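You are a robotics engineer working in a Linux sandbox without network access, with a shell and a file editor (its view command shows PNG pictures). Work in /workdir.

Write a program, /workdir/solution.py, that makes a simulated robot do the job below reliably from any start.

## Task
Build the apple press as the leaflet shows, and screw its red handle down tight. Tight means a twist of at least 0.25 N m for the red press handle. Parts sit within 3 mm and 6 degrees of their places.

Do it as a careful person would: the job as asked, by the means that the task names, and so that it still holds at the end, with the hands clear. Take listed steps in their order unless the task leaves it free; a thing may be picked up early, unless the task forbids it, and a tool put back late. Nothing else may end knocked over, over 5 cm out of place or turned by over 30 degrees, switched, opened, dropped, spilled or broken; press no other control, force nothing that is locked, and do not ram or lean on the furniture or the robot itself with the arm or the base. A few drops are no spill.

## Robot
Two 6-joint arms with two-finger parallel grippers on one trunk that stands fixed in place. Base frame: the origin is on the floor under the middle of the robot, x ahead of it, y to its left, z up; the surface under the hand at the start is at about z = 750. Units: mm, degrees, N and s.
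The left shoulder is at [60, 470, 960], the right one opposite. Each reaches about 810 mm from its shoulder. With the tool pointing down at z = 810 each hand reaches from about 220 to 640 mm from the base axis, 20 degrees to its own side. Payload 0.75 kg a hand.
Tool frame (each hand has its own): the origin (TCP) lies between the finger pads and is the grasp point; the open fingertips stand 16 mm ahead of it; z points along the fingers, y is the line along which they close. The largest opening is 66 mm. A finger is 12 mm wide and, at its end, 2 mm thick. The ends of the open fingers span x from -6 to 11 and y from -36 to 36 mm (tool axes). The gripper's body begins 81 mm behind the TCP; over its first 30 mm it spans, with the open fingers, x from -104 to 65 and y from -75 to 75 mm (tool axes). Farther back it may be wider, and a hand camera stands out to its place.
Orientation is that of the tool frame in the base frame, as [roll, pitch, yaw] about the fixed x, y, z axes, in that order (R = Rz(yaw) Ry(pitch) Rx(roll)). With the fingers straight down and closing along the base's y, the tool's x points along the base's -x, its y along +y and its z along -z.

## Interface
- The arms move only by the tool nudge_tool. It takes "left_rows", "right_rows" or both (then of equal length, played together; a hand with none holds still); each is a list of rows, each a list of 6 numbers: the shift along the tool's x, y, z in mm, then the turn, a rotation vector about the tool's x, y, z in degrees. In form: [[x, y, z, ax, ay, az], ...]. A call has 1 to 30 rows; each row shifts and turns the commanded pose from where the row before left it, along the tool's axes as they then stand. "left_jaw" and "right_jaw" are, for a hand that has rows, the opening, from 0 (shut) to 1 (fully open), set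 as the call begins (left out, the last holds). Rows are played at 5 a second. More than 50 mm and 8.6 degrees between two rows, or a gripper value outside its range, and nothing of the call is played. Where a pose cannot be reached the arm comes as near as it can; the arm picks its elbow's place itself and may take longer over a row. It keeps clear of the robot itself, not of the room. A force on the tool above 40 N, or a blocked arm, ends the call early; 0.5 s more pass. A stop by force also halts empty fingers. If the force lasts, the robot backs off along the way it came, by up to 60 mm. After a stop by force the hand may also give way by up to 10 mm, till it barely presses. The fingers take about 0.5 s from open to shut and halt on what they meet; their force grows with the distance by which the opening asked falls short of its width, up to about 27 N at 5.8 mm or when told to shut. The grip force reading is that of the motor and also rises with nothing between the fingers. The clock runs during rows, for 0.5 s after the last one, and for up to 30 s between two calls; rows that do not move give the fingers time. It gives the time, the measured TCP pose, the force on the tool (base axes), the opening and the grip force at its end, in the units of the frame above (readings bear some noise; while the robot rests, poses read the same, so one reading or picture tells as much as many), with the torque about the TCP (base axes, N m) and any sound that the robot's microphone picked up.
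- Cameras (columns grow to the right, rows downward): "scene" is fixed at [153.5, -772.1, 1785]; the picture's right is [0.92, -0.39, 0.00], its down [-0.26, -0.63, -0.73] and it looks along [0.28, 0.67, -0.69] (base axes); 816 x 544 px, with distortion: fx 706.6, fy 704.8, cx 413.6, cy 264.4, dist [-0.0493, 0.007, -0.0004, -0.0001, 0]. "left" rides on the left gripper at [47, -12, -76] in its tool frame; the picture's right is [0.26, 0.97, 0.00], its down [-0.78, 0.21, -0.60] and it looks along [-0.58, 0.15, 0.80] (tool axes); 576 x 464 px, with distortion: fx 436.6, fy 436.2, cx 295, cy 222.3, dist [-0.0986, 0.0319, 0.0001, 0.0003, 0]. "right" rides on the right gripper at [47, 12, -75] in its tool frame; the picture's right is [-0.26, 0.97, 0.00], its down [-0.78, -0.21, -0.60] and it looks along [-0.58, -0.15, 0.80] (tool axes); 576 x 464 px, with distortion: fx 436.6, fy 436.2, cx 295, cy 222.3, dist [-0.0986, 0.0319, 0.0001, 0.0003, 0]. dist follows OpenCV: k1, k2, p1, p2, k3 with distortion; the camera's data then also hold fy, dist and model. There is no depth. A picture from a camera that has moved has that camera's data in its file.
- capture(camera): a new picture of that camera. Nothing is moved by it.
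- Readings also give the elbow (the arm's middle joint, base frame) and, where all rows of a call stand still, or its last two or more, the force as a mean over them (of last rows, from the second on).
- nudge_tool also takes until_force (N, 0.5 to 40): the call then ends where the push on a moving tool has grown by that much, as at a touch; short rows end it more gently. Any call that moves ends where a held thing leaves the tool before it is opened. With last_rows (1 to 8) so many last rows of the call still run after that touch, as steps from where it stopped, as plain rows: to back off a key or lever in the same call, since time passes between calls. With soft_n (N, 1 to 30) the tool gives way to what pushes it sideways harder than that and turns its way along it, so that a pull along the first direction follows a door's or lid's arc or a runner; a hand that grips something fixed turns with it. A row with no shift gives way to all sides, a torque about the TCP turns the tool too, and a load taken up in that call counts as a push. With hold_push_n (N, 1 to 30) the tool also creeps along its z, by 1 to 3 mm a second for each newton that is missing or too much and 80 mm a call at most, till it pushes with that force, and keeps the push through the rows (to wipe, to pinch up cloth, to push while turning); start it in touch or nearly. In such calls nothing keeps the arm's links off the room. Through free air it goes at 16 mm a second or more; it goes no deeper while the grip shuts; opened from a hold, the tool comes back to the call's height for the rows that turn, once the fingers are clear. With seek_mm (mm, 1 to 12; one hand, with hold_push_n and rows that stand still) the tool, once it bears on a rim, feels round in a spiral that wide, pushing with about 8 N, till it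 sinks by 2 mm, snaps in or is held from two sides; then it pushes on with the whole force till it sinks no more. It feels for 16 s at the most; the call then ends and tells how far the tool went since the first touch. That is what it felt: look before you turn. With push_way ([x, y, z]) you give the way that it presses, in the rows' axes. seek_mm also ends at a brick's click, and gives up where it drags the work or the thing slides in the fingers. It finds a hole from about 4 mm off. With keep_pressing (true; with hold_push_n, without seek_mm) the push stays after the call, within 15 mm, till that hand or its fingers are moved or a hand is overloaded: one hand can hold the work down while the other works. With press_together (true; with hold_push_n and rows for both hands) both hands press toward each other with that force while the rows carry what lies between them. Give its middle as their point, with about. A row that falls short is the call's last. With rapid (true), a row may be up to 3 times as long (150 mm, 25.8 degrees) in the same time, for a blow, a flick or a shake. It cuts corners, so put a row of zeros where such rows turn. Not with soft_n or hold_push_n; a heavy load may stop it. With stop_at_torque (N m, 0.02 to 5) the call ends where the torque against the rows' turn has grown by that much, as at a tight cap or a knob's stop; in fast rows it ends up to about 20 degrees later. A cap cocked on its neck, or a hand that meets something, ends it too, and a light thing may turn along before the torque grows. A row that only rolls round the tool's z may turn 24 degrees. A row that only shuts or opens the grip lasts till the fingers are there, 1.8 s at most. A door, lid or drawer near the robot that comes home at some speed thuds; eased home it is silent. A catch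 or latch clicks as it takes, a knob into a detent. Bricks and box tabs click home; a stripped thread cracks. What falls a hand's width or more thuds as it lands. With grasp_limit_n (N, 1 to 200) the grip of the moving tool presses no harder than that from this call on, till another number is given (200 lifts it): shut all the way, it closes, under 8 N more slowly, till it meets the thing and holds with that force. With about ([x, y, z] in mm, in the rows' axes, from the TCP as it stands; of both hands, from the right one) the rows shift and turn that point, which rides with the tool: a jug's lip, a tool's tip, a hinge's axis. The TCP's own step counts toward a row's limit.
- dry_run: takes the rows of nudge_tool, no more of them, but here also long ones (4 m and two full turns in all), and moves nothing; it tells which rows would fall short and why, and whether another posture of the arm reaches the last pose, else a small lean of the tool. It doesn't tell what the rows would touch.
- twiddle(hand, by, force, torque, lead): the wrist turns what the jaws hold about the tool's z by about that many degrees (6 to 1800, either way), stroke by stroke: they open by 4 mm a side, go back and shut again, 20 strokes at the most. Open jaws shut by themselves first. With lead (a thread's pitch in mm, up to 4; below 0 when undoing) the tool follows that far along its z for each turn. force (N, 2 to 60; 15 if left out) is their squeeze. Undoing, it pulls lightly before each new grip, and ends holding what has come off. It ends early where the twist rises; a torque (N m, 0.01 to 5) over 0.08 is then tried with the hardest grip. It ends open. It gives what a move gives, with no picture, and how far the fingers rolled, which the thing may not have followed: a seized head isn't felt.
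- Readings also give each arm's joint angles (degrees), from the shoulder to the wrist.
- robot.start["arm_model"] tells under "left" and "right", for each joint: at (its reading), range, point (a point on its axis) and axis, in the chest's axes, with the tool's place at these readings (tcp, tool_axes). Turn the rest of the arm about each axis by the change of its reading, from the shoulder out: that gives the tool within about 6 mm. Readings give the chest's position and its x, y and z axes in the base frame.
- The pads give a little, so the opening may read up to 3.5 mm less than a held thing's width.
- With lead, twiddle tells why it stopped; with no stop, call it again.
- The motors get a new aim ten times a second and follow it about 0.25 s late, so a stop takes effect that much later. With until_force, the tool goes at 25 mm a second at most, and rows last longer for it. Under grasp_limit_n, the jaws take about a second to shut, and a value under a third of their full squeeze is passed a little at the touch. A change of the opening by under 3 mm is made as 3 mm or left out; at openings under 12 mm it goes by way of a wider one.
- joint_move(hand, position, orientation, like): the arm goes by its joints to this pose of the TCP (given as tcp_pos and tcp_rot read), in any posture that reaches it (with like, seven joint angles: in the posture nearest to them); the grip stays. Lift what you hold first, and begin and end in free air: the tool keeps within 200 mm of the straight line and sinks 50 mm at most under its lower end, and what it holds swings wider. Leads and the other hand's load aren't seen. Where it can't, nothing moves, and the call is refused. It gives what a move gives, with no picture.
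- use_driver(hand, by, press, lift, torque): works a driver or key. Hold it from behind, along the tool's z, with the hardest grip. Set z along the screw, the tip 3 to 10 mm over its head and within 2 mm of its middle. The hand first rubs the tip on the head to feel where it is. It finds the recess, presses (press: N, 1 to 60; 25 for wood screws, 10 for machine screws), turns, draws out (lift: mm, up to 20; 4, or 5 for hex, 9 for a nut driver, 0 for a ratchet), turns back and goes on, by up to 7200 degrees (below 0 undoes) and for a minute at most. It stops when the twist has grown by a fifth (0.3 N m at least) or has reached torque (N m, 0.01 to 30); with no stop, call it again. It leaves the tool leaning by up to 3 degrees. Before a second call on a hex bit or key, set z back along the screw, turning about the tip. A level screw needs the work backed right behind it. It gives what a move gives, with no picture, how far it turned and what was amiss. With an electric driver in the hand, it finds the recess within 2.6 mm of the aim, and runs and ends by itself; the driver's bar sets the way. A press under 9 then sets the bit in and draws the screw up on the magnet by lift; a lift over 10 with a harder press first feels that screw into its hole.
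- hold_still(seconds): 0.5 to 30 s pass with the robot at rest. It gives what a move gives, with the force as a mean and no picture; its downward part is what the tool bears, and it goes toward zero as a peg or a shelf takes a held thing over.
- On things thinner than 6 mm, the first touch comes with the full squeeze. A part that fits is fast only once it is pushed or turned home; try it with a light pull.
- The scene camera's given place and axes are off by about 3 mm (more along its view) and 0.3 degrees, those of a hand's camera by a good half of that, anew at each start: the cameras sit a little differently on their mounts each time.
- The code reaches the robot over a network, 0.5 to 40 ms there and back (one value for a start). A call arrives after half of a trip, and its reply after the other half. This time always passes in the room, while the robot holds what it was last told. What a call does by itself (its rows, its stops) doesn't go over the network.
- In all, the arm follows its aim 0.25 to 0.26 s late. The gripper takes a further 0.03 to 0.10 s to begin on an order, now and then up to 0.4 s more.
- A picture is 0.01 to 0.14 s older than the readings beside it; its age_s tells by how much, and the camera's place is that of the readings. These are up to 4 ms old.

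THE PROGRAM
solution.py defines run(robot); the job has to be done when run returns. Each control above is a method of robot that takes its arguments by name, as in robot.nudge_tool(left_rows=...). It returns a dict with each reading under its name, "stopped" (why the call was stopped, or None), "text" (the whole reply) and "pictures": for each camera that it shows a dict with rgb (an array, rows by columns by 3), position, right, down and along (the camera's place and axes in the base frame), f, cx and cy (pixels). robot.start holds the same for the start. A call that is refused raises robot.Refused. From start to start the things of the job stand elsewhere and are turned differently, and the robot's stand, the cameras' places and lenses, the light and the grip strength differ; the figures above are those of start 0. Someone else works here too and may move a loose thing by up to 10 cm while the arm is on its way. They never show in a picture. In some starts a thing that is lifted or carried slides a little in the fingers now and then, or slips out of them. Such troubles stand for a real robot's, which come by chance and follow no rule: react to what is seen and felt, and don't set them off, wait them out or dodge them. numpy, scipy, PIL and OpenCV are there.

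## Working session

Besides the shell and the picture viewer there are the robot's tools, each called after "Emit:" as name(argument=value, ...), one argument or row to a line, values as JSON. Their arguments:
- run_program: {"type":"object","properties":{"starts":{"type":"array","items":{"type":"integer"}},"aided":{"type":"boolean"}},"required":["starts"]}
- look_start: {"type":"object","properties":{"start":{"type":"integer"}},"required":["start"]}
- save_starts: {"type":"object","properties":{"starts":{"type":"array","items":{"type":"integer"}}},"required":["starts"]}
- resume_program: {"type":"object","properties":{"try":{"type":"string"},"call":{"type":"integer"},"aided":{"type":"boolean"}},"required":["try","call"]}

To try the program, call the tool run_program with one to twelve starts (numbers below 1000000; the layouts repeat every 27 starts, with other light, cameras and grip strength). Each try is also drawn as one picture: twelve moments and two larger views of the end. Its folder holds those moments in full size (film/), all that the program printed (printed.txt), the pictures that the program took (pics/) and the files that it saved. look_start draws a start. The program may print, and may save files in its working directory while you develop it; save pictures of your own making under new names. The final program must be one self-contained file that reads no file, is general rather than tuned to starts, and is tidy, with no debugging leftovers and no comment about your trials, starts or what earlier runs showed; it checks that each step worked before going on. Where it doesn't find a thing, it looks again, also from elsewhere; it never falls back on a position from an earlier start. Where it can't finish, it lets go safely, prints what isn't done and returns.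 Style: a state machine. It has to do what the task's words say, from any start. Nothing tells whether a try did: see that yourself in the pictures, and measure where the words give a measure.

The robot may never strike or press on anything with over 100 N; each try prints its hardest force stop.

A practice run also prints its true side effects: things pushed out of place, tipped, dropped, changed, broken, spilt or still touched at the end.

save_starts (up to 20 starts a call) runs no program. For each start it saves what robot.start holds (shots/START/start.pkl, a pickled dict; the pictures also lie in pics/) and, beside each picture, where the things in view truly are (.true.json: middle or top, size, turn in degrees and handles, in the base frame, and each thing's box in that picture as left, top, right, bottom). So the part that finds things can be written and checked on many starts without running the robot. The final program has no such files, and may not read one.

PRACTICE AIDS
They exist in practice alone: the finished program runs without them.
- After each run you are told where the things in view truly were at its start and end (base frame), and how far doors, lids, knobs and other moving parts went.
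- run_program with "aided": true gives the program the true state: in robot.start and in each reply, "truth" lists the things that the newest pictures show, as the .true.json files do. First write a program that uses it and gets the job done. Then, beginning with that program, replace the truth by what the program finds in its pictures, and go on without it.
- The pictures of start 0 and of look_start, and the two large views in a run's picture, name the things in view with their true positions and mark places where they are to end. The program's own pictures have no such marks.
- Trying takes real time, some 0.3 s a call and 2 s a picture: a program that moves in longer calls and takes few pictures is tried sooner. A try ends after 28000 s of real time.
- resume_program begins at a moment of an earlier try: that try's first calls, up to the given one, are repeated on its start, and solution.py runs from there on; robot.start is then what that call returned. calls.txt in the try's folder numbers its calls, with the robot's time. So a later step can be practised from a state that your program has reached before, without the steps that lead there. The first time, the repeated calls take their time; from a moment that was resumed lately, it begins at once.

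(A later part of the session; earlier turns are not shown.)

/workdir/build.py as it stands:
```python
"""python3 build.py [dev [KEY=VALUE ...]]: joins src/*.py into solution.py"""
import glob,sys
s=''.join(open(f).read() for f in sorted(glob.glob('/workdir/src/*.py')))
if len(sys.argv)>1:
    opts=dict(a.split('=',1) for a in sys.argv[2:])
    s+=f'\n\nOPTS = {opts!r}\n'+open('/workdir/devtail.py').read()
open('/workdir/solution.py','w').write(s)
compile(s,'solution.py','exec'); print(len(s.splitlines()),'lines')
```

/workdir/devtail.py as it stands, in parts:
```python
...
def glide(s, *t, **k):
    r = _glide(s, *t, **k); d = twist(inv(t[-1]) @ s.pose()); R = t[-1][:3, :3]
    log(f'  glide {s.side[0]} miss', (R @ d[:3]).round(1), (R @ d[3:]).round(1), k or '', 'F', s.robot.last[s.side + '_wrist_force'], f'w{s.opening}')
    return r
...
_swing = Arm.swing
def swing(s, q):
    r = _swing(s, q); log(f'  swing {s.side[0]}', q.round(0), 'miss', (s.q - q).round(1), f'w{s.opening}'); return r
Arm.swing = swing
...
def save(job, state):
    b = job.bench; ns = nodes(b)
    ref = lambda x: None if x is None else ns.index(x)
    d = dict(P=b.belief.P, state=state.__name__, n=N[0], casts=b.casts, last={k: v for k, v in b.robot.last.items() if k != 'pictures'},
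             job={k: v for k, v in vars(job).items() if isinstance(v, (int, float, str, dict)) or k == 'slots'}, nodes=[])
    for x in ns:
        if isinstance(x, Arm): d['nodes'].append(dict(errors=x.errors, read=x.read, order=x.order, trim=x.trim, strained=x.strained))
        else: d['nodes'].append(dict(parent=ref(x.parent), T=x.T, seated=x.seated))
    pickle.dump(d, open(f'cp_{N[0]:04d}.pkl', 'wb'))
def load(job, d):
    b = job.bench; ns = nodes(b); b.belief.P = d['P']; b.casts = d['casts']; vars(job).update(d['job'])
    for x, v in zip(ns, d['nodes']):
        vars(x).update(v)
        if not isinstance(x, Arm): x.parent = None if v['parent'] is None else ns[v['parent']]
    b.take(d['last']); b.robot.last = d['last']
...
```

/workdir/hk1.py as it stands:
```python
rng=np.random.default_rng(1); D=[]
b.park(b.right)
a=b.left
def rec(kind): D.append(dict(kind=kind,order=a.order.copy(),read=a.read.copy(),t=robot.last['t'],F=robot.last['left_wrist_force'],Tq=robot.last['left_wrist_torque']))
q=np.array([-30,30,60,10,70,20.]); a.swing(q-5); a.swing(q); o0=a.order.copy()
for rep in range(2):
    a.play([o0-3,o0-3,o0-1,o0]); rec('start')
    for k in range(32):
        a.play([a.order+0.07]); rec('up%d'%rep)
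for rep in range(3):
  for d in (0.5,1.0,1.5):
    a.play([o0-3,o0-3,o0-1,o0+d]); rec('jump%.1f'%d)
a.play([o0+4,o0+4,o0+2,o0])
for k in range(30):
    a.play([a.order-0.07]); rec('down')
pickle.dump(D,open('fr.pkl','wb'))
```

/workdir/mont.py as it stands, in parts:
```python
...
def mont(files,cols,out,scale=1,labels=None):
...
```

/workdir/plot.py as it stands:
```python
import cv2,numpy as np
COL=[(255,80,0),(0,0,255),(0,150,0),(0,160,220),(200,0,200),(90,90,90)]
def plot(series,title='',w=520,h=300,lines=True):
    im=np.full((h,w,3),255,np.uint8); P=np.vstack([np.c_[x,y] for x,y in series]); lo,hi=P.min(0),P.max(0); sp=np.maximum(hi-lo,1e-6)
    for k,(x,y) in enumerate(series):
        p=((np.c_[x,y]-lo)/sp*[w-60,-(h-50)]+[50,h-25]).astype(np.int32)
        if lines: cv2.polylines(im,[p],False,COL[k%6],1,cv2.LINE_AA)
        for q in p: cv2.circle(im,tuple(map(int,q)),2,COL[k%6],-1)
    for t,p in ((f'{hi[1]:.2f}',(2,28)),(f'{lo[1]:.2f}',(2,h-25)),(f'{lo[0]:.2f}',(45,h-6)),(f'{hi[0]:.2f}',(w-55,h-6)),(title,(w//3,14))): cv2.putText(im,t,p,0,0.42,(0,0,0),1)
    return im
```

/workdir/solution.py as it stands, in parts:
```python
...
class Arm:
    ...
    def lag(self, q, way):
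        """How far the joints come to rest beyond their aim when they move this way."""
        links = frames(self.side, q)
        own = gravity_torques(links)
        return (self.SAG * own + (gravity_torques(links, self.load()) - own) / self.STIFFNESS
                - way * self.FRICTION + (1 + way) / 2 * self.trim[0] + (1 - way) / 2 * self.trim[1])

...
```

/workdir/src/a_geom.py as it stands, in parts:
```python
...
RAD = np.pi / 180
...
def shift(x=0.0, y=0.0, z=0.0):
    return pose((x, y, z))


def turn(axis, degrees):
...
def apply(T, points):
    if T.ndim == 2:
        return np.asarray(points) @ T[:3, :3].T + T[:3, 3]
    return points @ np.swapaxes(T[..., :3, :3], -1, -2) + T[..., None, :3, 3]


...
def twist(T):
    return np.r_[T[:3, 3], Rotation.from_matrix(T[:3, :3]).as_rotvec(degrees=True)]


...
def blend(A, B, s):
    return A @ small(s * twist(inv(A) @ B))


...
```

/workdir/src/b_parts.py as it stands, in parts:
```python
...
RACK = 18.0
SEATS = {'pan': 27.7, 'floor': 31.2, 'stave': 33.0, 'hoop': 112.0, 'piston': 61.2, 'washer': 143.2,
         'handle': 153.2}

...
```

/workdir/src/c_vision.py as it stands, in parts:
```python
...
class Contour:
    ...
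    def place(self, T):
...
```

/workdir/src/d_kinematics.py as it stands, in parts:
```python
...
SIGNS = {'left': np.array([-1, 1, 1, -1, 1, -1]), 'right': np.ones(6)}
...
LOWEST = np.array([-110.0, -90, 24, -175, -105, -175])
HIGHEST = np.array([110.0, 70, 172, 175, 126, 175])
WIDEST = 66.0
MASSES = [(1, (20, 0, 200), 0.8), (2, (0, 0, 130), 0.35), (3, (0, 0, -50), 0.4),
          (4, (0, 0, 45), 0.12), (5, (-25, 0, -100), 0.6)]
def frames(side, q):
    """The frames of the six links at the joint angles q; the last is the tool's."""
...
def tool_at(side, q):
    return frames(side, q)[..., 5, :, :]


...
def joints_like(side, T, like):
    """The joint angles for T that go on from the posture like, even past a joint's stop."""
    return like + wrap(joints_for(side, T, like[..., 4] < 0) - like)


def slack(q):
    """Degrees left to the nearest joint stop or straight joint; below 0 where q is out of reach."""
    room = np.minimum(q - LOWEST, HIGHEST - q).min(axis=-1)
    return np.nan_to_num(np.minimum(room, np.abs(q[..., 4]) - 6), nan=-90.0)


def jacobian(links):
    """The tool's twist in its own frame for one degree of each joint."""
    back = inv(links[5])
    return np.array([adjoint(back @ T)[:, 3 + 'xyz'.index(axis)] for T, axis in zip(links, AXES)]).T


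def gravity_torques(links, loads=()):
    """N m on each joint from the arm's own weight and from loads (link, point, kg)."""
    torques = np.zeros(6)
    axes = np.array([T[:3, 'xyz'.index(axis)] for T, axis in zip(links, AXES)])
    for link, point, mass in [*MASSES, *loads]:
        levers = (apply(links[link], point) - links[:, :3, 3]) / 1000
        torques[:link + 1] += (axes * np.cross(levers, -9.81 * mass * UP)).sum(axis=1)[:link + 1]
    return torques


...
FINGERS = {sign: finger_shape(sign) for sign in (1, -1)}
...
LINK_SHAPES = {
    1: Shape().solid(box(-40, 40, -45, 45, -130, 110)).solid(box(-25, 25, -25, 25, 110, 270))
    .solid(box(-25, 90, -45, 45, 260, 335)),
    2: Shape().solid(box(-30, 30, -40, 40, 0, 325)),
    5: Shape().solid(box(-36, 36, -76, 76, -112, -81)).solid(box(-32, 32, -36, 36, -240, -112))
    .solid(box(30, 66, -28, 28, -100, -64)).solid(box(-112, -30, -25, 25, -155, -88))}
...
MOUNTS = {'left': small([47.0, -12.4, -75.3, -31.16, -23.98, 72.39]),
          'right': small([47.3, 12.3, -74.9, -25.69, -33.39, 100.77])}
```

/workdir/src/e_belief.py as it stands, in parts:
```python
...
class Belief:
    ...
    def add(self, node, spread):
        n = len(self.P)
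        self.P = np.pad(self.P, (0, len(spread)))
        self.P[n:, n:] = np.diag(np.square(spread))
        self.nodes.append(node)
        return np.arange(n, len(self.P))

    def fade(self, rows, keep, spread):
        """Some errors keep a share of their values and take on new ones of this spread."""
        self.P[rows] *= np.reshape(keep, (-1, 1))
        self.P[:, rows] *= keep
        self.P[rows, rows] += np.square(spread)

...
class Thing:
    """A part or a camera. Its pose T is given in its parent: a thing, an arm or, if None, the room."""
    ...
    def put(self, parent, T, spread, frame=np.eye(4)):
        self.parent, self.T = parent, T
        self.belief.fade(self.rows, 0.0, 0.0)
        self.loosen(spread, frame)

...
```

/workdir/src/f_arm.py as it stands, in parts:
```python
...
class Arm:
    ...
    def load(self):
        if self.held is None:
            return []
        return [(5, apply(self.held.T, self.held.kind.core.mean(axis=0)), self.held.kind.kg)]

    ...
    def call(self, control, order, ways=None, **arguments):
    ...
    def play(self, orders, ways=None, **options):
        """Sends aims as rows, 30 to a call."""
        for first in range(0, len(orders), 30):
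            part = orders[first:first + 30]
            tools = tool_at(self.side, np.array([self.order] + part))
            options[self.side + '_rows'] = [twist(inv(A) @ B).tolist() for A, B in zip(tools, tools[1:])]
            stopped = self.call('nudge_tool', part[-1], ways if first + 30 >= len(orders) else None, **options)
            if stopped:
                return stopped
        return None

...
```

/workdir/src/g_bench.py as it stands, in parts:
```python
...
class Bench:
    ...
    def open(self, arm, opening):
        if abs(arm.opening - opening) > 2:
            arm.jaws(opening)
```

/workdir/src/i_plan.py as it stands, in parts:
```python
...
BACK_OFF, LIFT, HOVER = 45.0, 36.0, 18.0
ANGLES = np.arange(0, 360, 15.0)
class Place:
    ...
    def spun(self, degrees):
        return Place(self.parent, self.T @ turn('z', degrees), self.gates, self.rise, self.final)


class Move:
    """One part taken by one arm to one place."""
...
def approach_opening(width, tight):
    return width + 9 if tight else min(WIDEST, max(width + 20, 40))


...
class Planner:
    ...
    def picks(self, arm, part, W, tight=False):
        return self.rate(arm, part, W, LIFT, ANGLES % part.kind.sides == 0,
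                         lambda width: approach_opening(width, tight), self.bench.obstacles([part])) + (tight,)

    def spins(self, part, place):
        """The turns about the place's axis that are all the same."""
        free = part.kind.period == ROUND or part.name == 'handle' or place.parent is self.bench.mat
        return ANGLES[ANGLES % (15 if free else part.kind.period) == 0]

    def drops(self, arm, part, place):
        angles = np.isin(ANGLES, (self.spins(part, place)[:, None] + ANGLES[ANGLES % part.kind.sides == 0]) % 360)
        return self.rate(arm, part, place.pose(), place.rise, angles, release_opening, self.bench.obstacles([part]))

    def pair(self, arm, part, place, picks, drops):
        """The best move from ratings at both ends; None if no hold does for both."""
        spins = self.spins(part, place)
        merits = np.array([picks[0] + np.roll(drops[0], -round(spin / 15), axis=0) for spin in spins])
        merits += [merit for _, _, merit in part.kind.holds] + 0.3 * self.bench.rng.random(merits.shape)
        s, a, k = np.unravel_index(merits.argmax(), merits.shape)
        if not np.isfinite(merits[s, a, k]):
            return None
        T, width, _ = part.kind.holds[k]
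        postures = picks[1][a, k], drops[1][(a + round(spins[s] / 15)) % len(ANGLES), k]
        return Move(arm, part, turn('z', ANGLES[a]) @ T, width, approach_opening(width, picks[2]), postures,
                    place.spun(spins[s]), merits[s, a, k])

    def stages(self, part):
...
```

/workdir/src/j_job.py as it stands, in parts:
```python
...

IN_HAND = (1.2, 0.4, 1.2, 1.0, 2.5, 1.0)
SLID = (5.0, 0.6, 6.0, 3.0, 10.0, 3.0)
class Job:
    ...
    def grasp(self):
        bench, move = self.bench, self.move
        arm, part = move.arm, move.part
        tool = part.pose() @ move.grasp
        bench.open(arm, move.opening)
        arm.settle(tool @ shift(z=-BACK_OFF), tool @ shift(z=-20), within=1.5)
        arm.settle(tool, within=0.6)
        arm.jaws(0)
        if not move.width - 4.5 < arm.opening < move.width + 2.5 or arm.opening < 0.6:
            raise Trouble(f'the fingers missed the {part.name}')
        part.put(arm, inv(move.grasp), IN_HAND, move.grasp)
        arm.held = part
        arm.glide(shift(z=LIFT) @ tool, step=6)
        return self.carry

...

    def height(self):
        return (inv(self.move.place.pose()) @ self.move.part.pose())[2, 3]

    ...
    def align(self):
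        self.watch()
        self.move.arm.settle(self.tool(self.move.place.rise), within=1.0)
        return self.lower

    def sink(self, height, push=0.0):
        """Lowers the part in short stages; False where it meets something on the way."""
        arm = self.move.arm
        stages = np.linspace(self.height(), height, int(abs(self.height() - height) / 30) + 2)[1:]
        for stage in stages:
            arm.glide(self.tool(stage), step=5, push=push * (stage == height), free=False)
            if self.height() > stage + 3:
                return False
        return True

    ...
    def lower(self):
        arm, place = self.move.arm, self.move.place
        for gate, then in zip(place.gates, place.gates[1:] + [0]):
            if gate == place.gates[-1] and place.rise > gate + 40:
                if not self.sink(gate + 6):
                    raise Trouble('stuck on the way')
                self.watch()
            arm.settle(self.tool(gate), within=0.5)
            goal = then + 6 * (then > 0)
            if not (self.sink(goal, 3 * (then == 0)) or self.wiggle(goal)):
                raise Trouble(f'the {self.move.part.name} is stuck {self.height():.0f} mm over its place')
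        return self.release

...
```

View /workdir/v/a.png

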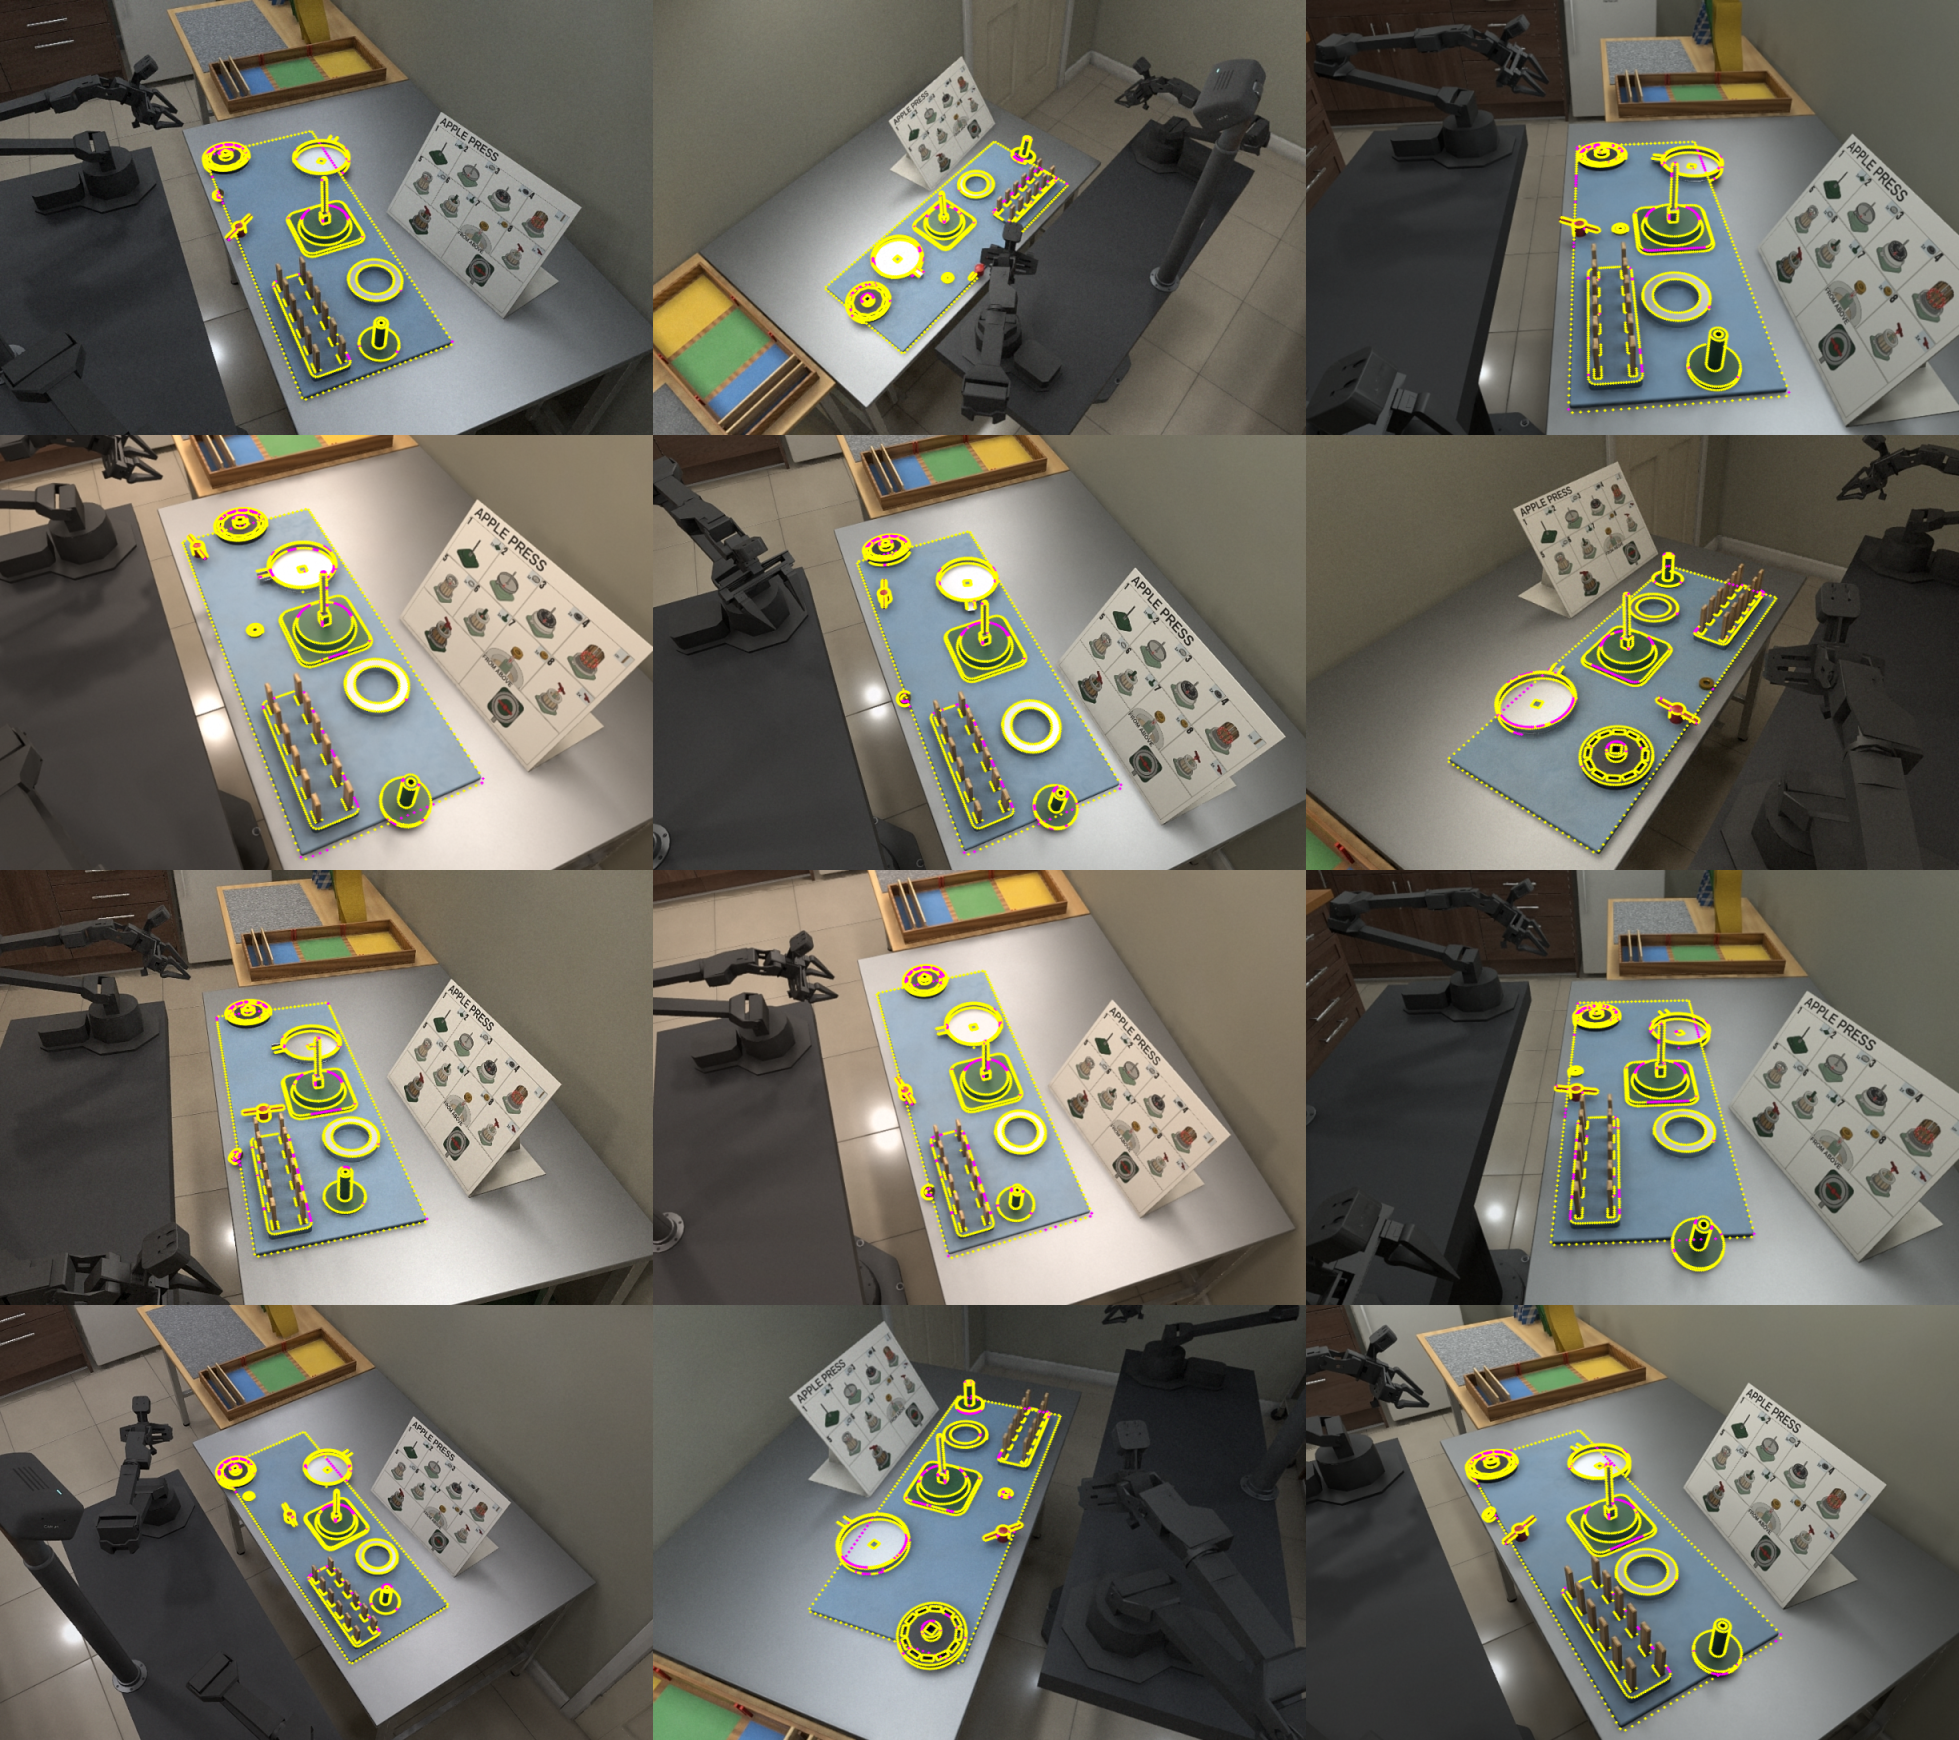

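```bash
cd /workdir && python3 - <<'E'
s=open('src/f_arm.py').read()
s=s.replace('''        """Sends aims as rows, 30 to a call."""
''','''        """Sends aims as rows, with more between those that lie far apart, 30 to a call."""
        aims, orders = np.array([self.order, *orders]), []
        for a, b in zip(aims, aims[1:]):
            way = twist(inv(tool_at(self.side, a)) @ tool_at(self.side, b))
            orders += list(np.linspace(a, b, int(max(norm(way[:3]) / 40, norm(way[3:]) / 7.5)) + 2)[1:])
''')
open('src/f_arm.py','w').write(s)
E
python3 build.py dev hook=hk1.py
```

```text
1755 lines
```

Emit:
run_program(
  starts=[1],
)

```text
start 1: the program ran to its end; ended at 99 s after 109 calls; force stops 0; side effects: none; picture: runs/012_start1/film.png
truly, at the start (base frame, mm): steel juice pan middle [494.0, 430.0, 772.0], turned -90.0 degrees; black slotted floor middle [460.0, 602.0, 777.0], turned -177.0 degrees; beech stave middle [313.0, 78.0, 807.0], turned 0.0 degrees; beech stave middle [313.0, 33.0, 807.0], turned 0.0 degrees; beech stave middle [313.0, -12.0, 807.0], turned 0.0 degrees; beech stave middle [313.0, -57.0, 807.0], turned 0.0 degrees; beech stave middle [313.0, -102.0, 807.0], turned 0.0 degrees; beech stave middle [313.0, -147.0, 807.0], turned 0.0 degrees; beech stave middle [368.0, 78.0, 807.0], turned 0.0 degrees; beech stave middle [368.0, 33.0, 807.0], turned 0.0 degrees; beech stave middle [368.0, -12.0, 807.0], turned 0.0 degrees; beech stave middle [368.0, -57.0, 807.0], turned 0.0 degrees; beech stave middle [368.0, -102.0, 807.0], turned 0.0 degrees; beech stave middle [368.0, -147.0, 807.0], turned 0.0 degrees; steel hoop middle [509.0, 33.0, 771.0], turned -8.0 degrees; green press piston middle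 [473.0, -208.0, 800.0], turned 7.0 degrees
truly, at the end (base frame, mm): steel juice pan middle [494.0, 430.0, 772.0], turned -90.0 degrees; black slotted floor middle [460.0, 602.0, 777.0], turned -177.0 degrees; beech stave middle [313.0, 78.0, 807.0], turned 0.0 degrees; beech stave middle [313.0, 33.0, 807.0], turned 0.0 degrees; beech stave middle [313.0, -12.0, 807.0], turned 0.0 degrees; beech stave middle [313.0, -57.0, 807.0], turned 0.0 degrees; beech stave middle [313.0, -102.0, 807.0], turned 0.0 degrees; beech stave middle [313.0, -147.0, 807.0], turned 0.0 degrees; beech stave middle [368.0, 78.0, 807.0], turned 0.0 degrees; beech stave middle [368.0, 33.0, 807.0], turned 0.0 degrees; beech stave middle [368.0, -12.0, 807.0], turned 0.0 degrees; beech stave middle [368.0, -57.0, 807.0], turned 0.0 degrees; beech stave middle [368.0, -102.0, 807.0], turned 0.0 degrees; beech stave middle [368.0, -147.0, 807.0], turned 0.0 degrees; steel hoop middle [509.0, 33.0, 771.0], turned -8.0 degrees; green press piston middle [473.0, -208.0, 800.0], turned 7.0 degrees
seated 0 troubles 0 real 111 cpu 1
```

```bash
cd /workdir && python3 - <<'E'
from plot import *; from mont import mont; import pickle
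D=pickle.load(open('runs/012_start1/fr.pkl','rb')); ims=[]
for j in range(6):
    S=[]
    for kind in ('up0','up1','down','jump'):
        d=[x for x in D if x['kind'].startswith(kind)]; o=np.array([x['order'][j] for x in d]); r=np.array([x['read'][j] for x in d]); S.append((o,r-o))
    ims.append(plot(S,f'joint {j}: lag vs order'))
mont(ims,3,'v/a.png')
E
```

```text
(no output)
```

View /workdir/v/a.png

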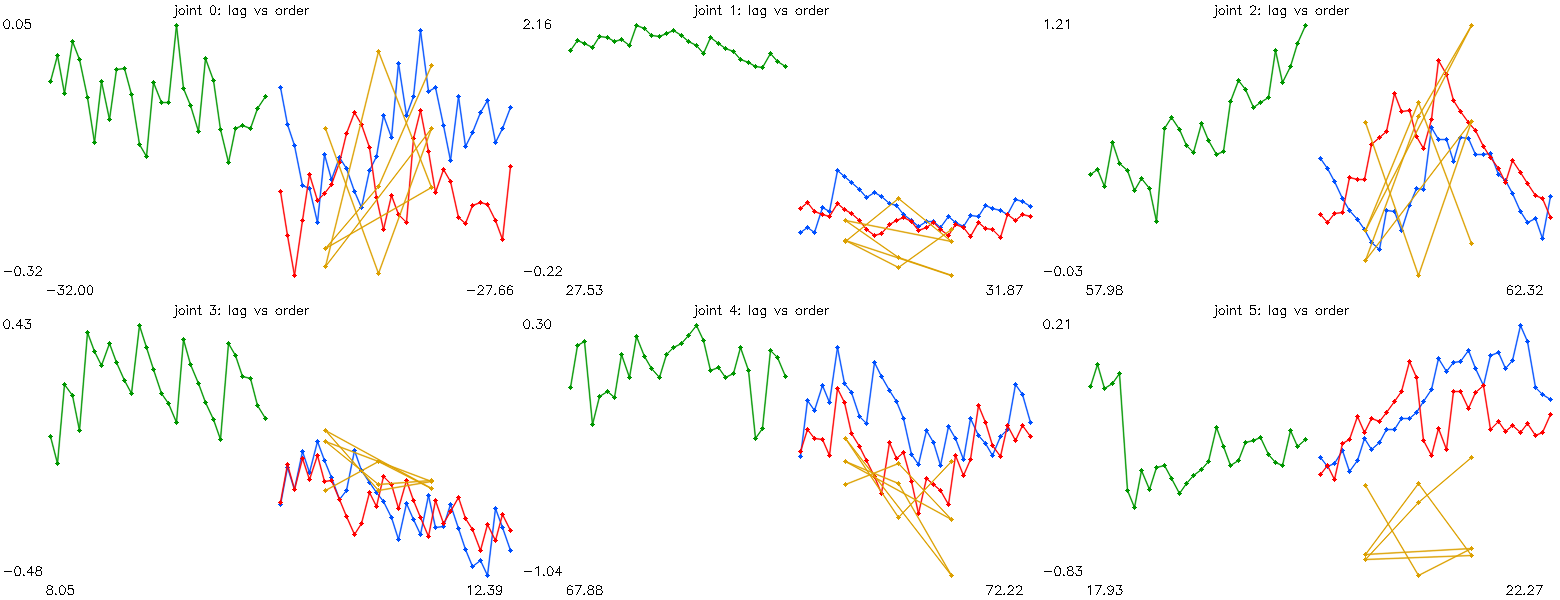

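```bash
cd /workdir && cat > src/f_arm.py <<'E'


# ---------------------------------------------------------------- moving an arm

class Trouble(Exception):
    """A step did not work; the text says why."""


class Lag:
    """How far each joint comes to rest beyond its aim: sag and friction, kept up to date by the readings."""
    SAG = np.array([0, 0.165, 0.11, 0.6, 0.55, 0.6])
    FRICTION, DRAG = np.array([0.13, 0.1, 0.05, 0.2, 0.15, 0.15]), np.array([0, 0.105, 0.085, 0, 0, 0])
    STIFFNESS = np.array([0.75, 4.6, 4.0, 0.18, 0.65, 0.18])
    SCATTER = np.array([0.06, 0.11, 0.14, 0.1, 0.12, 0.1])

    def __init__(self):
        self.trim = np.zeros((6, 2))
        self.P = self.SCATTER[:, None, None] ** 2 * np.diag([4.0, 1.0])

    def at(self, own, load, ways):
        """The lag under the torques of the arm's own weight and of a load, for joints that move these ways."""
        friction = self.FRICTION + self.DRAG * np.abs(own + load) + self.trim[:, 1]
        return self.SAG * own + load / self.STIFFNESS + self.trim[:, 0] - ways * friction

    def learn(self, missed, ways, moved):
        drift = np.minimum(0.5 + np.abs(moved) / 8, 3)
        self.P += self.SCATTER[:, None, None] ** 2 * drift[:, None, None] * np.diag([1.0, 0.03])
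        if np.abs(missed).max() < 1.5:
            H = np.c_[np.abs(ways), -ways]
            PH = (self.P @ H[..., None])[..., 0]
            gain = PH / ((PH * H).sum(axis=1) + self.SCATTER ** 2)[:, None]
            self.trim += gain * missed[:, None]
            self.P -= gain[:, :, None] * PH[:, None]


class Arm:
    """One arm. The true joint angles are the read ones plus errors that the belief estimates."""
    OFFSET, FLEX = (0.7, 0.7, 0.9, 1.6, 1.3, 4.0), (0.01, 0.03, 0.06, 0.3, 0.3, 0.5)
    PLAY, WOBBLE = (0.01, 0.01, 0.01, 0.04, 0.04, 0.12), (0.02, 0.03, 0.025, 0.08, 0.07, 0.08)
    STILL = np.array([0.05, 0.12, 0.09, 0.12, 0.11, 0.2])

    def __init__(self, side, robot, belief, on_reply):
        self.side, self.robot, self.belief, self.on_reply = side, robot, belief, on_reply
        self.rows = belief.add(self, np.r_[self.OFFSET, self.FLEX, self.PLAY, self.WOBBLE])
        self.errors = np.zeros((4, 6))
        self.errors[1, 3:], self.errors[2, 5] = (0.25, 0.15, 0.3), 0.1
        self.camera = Thing(belief, side)
        self.camera.put(self, MOUNTS[side], (1.5, 1.2, 1.5, 0.18, 0.18, 0.18))
        self.held = self.read = self.order = None
        self.lag, self.strained = Lag(), False
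        self.take(robot.start)

    def take(self, reply):
        """Takes in a reading; the tool's pose sharpens the rounded joint angles."""
        side = self.side
        q = np.delete(reply[side + '_joint angles'], 2) * SIGNS[side]
        tool = pose(reply[side + '_tcp_pos'], Rotation.from_euler('xyz', reply[side + '_tcp_rot'], True).as_matrix())
        links = frames(side, q)
        J, weights = jacobian(links), np.array([100.0] * 3 + [625.0] * 3)
        q = q + np.linalg.solve(J.T * weights @ J + 625 * np.eye(6), J.T * weights @ twist(inv(links[5]) @ tool))
        if self.read is not None:
            keep = np.exp(-np.abs(q - self.read) / 4)
            self.errors[3] *= keep
            self.belief.fade(self.rows[18:], keep, np.sqrt(1 - keep ** 2) * self.WOBBLE)
        self.read, self.opening = q, reply[side + '_gripper_width']
        self.torque = np.array(reply[side + '_wrist_torque'])
        self.causes = self.causes_at(q)
        self.correct(np.zeros(24))

    def torques(self, q):
        """The joints' torques from the arm's own weight, and those from what it holds."""
        links = frames(self.side, q)
        load = [] if self.held is None else [(5, apply(self.held.T, self.held.kind.core.mean(axis=0)), self.held.kind.kg)]
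        return gravity_torques(links, MASSES), gravity_torques(links, load)

    def causes_at(self, q):
        torques = sum(self.torques(q))
        return np.array([np.ones(6), torques - [0, 6, 3.3, 0, 0, 0], np.tanh(torques / 0.03), np.ones(6)])

    def correct(self, change):
        self.errors += change.reshape(4, 6)
        self.q = self.read + (self.errors * self.causes).sum(axis=0)
        self.links = frames(self.side, self.q)

    def pose(self):
        return self.links[5]

    def sensitivity(self):
        H = np.zeros((6, len(self.belief.P)))
        H[:, self.rows] = np.tile(jacobian(self.links), 4) * self.causes.ravel()
        return H

    def bodies(self, q=None, opening=None):
        """The arm as (shape, pose) pairs, fingers first."""
        links = self.links if q is None else frames(self.side, q)
        half = (self.opening if opening is None else opening) / 2
        return ([(shape, links[5] @ shift(y=sign * half)) for sign, shape in FINGERS.items()]
                + [(shape, links[k]) for k, shape in LINK_SHAPES.items()])

    def slack(self, q):
        return slack(q - self.errors[0] * [1, 1, 0, 1, 0, 1])

    def orders(self, path):
        """The aims that lead along a path of true joint angles, and each joint's last way."""
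        at, order, ways, orders = self.read, None if self.strained else self.order, np.zeros(6), []
        for q in path:
            errors = self.errors * self.causes_at(q)
            q = q - errors[:3].sum(axis=0) - errors[3] * np.exp(-np.abs(q - self.q) / 4)
            moves = np.abs(q - at) > self.STILL
            ways = np.where(moves, np.sign(q - at), ways)
            aim = q - self.lag.at(*self.torques(q), ways)
            order, at = aim if order is None else np.where(moves, aim, order), np.where(moves, q, at)
            orders.append(order)
        return orders, ways

    def call(self, control, order, ways, **arguments):
        """Calls a control that ends at this aim. ways is None if the hand may then bear on something."""
        before = self.read
        reply = getattr(self.robot, control)(**arguments)
        self.on_reply(reply)
        self.order, self.strained = None if reply['stopped'] else order, ways is None
        if ways is not None and not reply['stopped']:
            self.lag.learn(self.read - order - self.lag.at(*self.torques(self.read), ways), ways, self.read - before)
        return reply['stopped']

    def swing(self, q, splits=2):
        """Goes by the joints to q, through free air; in shorter legs if the robot finds no way."""
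        orders, ways = self.orders([q])
        order = np.clip(orders[0], LOWEST - 8 * (LOWEST > 0) + 0.5, HIGHEST - 0.5)
        T = tool_at(self.side, order)
        angles = Rotation.from_matrix(T[:3, :3]).as_euler('xyz', degrees=True)
        try:
            return self.call('joint_move', order, ways, hand=self.side, position=T[:3, 3].tolist(),
                             orientation=angles.tolist(), like=np.insert(order * SIGNS[self.side], 2, 0).tolist())
        except self.robot.Refused:
            if not splits:
                raise
            return self.swing((self.q + q) / 2, splits - 1) or self.swing(q, splits - 1)

    def play(self, orders, ways=None, **options):
        """Sends aims as rows, with more between those that lie far apart, 30 to a call."""
        aims, orders = np.array([self.order, *orders]), []
        for a, b in zip(aims, aims[1:]):
            way = twist(inv(tool_at(self.side, a)) @ tool_at(self.side, b))
            orders += list(np.linspace(a, b, int(max(norm(way[:3]) / 40, norm(way[3:]) / 7.5)) + 2)[1:])
        for first in range(0, len(orders), 30):
            part = orders[first:first + 30]
            tools = tool_at(self.side, np.array([self.order] + part))
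            options[self.side + '_rows'] = [twist(inv(A) @ B).tolist() for A, B in zip(tools, tools[1:])]
            stopped = self.call('nudge_tool', part[-1], ways if first + 30 >= len(orders) else None, **options)
            if stopped:
                return stopped
        return None

    def anchor(self):
        """After a stop the motors' aim is unknown; this sets it to where the arm is."""
        if self.order is None:
            self.swing(self.q)
        if self.order is None:
            raise Trouble(f'the {self.side} arm is blocked')

    def glide(self, *targets, step=10.0, push=0.0, free=True):
        """Takes the tool along straight lines, then presses down with push newtons; free: it touches nothing."""
        self.anchor()
        path, start = [self.q], self.pose()
        for target in targets:
            way = twist(inv(start) @ target)
            n = int(max(norm(way[:3]) / step, norm(way[3:]) / min(step, 7.0))) + 1
            for k in range(1, n + 1):
                path.append(joints_like(self.side, blend(start, target, k / n), path[-1]))
            start = target
        if self.slack(np.array(path[1:])).min() < -4:
            raise Trouble(f'the {self.side} arm cannot follow a straight line here')
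        orders, ways = self.orders(path[1:])
        if push:
            links = frames(self.side, path[-1])
            torques = jacobian(links)[:3].T @ -links[5][2, :3] * push / RAD / 1000
            orders += [orders[-1] + share * torques / Lag.STIFFNESS for share in (0.5, 1)]
        return self.play(orders + orders[-1:], ways if free and not push else None)

    def miss(self, target, point=(0, 0, 0)):
        """How far a point of the tool is from where it would be at target; height and turns count less."""
        off = apply(self.pose(), point) - apply(target, point)
        return max(norm(off[:2]), abs(off[2]) / 2, norm(twist(inv(target) @ self.pose())[3:]))

    def settle(self, *targets, within, point=(0, 0, 0)):
        """Glides through free air and corrects till the tool is within so many mm of the last target."""
        for attempt in range(5):
            if self.miss(targets[-1], point) < within * (1 + attempt / 8):
                return
            stopped = self.glide(*targets)
            if stopped:
                raise Trouble(f'the {self.side} arm was stopped: {stopped}')
            targets = targets[-1:]

    def jaws(self, opening):
        self.anchor()
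        strained = self.strained
        self.play([self.order] * 2, **{self.side + '_jaw': min(opening / WIDEST, 1.0)})
        self.strained = strained or not opening
E
python3 - <<'E'
s=open('/workdir/src/d_kinematics.py').read()
s=s.replace('''def gravity_torques(links, loads=()):
    """N m on each joint from the arm's own weight and from loads (link, point, kg)."""''','''def gravity_torques(links, loads):
    """N m on each joint from loads (link, point, kg)."""''').replace("in [*MASSES, *loads]:","in loads:")
s=s.replace('''    room = np.minimum(q - LOWEST, HIGHEST - q).min(axis=-1)
    return np.nan_to_num(np.minimum(room, np.abs(q[..., 4]) - 6), nan=-90.0)''','''    room, bend = np.minimum(q - LOWEST, HIGHEST - q).min(axis=-1), np.abs(q[..., 4])
    motor_inward = np.clip((-np.cos(q[..., 5] * RAD) * np.sign(q[..., 4]) - 0.7) / 0.18, 0, 1)
    return np.nan_to_num(np.minimum(room, np.minimum(bend - 6, 128 - 40 * motor_inward - bend)), nan=-90.0)''')
open('/workdir/src/d_kinematics.py','w').write(s)

s=open('/workdir/src/b_parts.py').read()
s=s.replace("""SEATS = {'pan': 27.7, 'floor': 31.2, 'stave': 33.0, 'hoop': 112.0, 'piston': 61.2, 'washer': 143.2,
         'handle': 153.2}""","""SEATS = {'pan': 30.0, 'floor': 33.0, 'stave': 35.0, 'hoop': 114.0, 'piston': 63.0, 'washer': 145.0,
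         'handle': 155.0}""")
open('/workdir/src/b_parts.py','w').write(s)

s=open('/workdir/src/i_plan.py').read()
s=s.replace('''        s, a, k = np.unravel_index(merits.argmax(), merits.shape)
        if not np.isfinite(merits[s, a, k]):
            return None
        T, width, _ = part.kind.holds[k]
        postures = picks[1][a, k], drops[1][(a + round(spins[s] / 15)) % len(ANGLES), k]
        return Move(arm, part, turn('z', ANGLES[a]) @ T, width, approach_opening(width, picks[2]), postures,
                    place.spun(spins[s]), merits[s, a, k])
''','''        s, a, k = np.nonzero(np.isfinite(merits))
        if not len(s):
            return None
        grasps = turn('z', ANGLES[a]) @ np.array([T for T, _, _ in part.kind.holds])[k]
        first, last = picks[1][a, k], drops[1][(a + np.round(spins[s] / 15).astype(int)) % len(ANGLES), k]
        halfway = tool_at(arm.side, (first + last) / 2) @ inv(grasps)
        tumble = np.arccos(np.clip(halfway[:, 2, 2], -1, 1)) / RAD
        merits = merits[s, a, k] - tumble * (0.015 + part.kind.kg / 3) - np.abs(first - last).max(axis=1) / 150
        n = merits.argmax()
        width = part.kind.holds[k[n]][1]
        return Move(arm, part, grasps[n], width, approach_opening(width, picks[2]), (first[n], last[n]),
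                    place.spun(spins[s[n]]), merits[n] + 0.8)
''')
open('/workdir/src/i_plan.py','w').write(s)

s=open('/workdir/src/j_job.py').read()
s=s.replace('''        arm.settle(tool @ shift(z=-BACK_OFF), tool @ shift(z=-20), within=1.5)
        arm.settle(tool, within=0.6)
''','''        arm.settle(tool @ shift(z=-BACK_OFF), tool @ shift(z=-22), within=2.5)
        arm.settle(tool, within=1.3)
''')
s=s.replace('''        part.put(arm, inv(move.grasp), IN_HAND, move.grasp)
        arm.held = part
        arm.glide(shift(z=LIFT) @ tool, step=6)
''','''        droop = 0.08 * abs(inv(move.grasp)[1, 3])
        part.put(arm, inv(move.grasp), np.add(IN_HAND, (0, 0, 0, droop, droop / 3, 0)), move.grasp)
        arm.held = part
        arm.glide(shift(z=LIFT) @ tool, step=7)
''')
s=s.replace("IN_HAND = (1.2, 0.4, 1.2, 1.0, 2.5, 1.0)","IN_HAND = (1.4, 0.4, 1.6, 1.0, 2.5, 1.0)")
s=s.replace("self.move.arm.settle(self.tool(self.move.place.rise), within=1.0)","self.hover(self.move.place.rise, 2.0)")
s=s.replace("arm.settle(self.tool(gate), within=0.5)","self.hover(gate, 0.9)")
s=s.replace('''    def height(self):''','''    def hover(self, height, within):
        self.move.arm.settle(self.tool(height), within=within, point=self.move.part.T[:3, 3])

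    def height(self):''')
s=s.replace("arm.glide(self.tool(stage), step=5, push=push * (stage == height), free=False)\n            if self.height() > stage + 3:","arm.glide(self.tool(stage), step=7, push=push * (stage == height), free=height > 0)\n            if self.height() > stage + 4:")
s=s.replace("        arm, place = self.move.arm, self.move.place\n        for gate","        place = self.move.place\n        for gate")
open('/workdir/src/j_job.py','w').write(s)
s=open('/workdir/devtail.py').read()
s=s.replace("trim=x.trim, ","lagv=vars(x.lag), ").replace("        if not isinstance(x, Arm): x.parent","        if 'lagv' in v: vars(x.lag).update(v['lagv'])\n        if not isinstance(x, Arm): x.parent")
s=s.replace("def swing(s, q):\n    r = _swing(s, q)","def swing(s, q, *a):\n    r = _swing(s, q, *a)")
s=s.replace("k or '', 'F', s.robot.last[s.side + '_wrist_force'], f'w{s.opening}')","f\"push{k['push']}\" if k.get('push') else '', 'F', np.round(s.robot.last[s.side + '_wrist_force']).astype(int), f'w{s.opening}')")
open('/workdir/devtail.py','w').write(s)
E
python3 build.py dev stop=5 resume=009_start1:67
```

```text
1787 lines
```

Emit:
resume_program(
  try="009_start1",
  call=67,
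)

```text
start 1: the program ran to its end; ended at 277 s after 113 calls; force stops 0; side effects: none; picture: runs/013_start1/film.png
truly, at the start (base frame, mm): steel juice pan middle [494.0, 430.0, 772.0], turned -90.0 degrees; black slotted floor middle [460.0, 602.0, 777.0], turned -177.0 degrees; beech stave middle [313.0, 78.0, 807.0], turned 0.0 degrees; beech stave middle [313.0, 33.0, 807.0], turned 0.0 degrees; beech stave middle [313.0, -12.0, 807.0], turned 0.0 degrees; beech stave middle [313.0, -57.0, 807.0], turned 0.0 degrees; beech stave middle [313.0, -102.0, 807.0], turned 0.0 degrees; beech stave middle [313.0, -147.0, 807.0], turned 0.0 degrees; beech stave middle [368.0, 78.0, 807.0], turned 0.0 degrees; beech stave middle [368.0, 33.0, 807.0], turned 0.0 degrees; beech stave middle [368.0, -12.0, 807.0], turned 0.0 degrees; beech stave middle [368.0, -57.0, 807.0], turned 0.0 degrees; beech stave middle [368.0, -102.0, 807.0], turned 0.0 degrees; beech stave middle [368.0, -147.0, 807.0], turned 0.0 degrees; steel hoop middle [509.0, 33.0, 771.0], turned -8.0 degrees; green press piston middle [473.0, -208.0, 800.0], turned 7.0 degrees
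truly, at the end (base frame, mm): steel juice pan middle [469.0, 230.0, 802.0], turned -90.0 degrees; black slotted floor middle [483.0, 230.0, 811.0], turned -179.0 degrees; beech stave middle [535.0, 230.0, 841.0], turned 0.0 degrees; beech stave middle [313.0, 33.0, 807.0], turned 0.0 degrees; beech stave middle [509.0, 185.0, 841.0], turned 120.0 degrees; beech stave middle [313.0, -57.0, 807.0], turned 0.0 degrees; beech stave middle [313.0, -102.0, 807.0], turned 0.0 degrees; beech stave middle [313.0, -147.0, 807.0], turned 0.0 degrees; beech stave middle [528.0, 204.0, 841.0], turned -29.0 degrees; beech stave middle [368.0, 33.0, 807.0], turned 0.0 degrees; beech stave middle [368.0, -12.0, 807.0], turned 0.0 degrees; beech stave middle [368.0, -57.0, 807.0], turned 0.0 degrees; beech stave middle [368.0, -102.0, 807.0], turned 0.0 degrees; beech stave middle [368.0, -147.0, 807.0], turned 0.0 degrees; steel hoop middle [509.0, 33.0, 771.0], turned -8.0 degrees; green press piston middle [473.0, -208.0, 800.0], turned 7.0 degrees
seated 5 troubles 0 real 258 cpu 16
```

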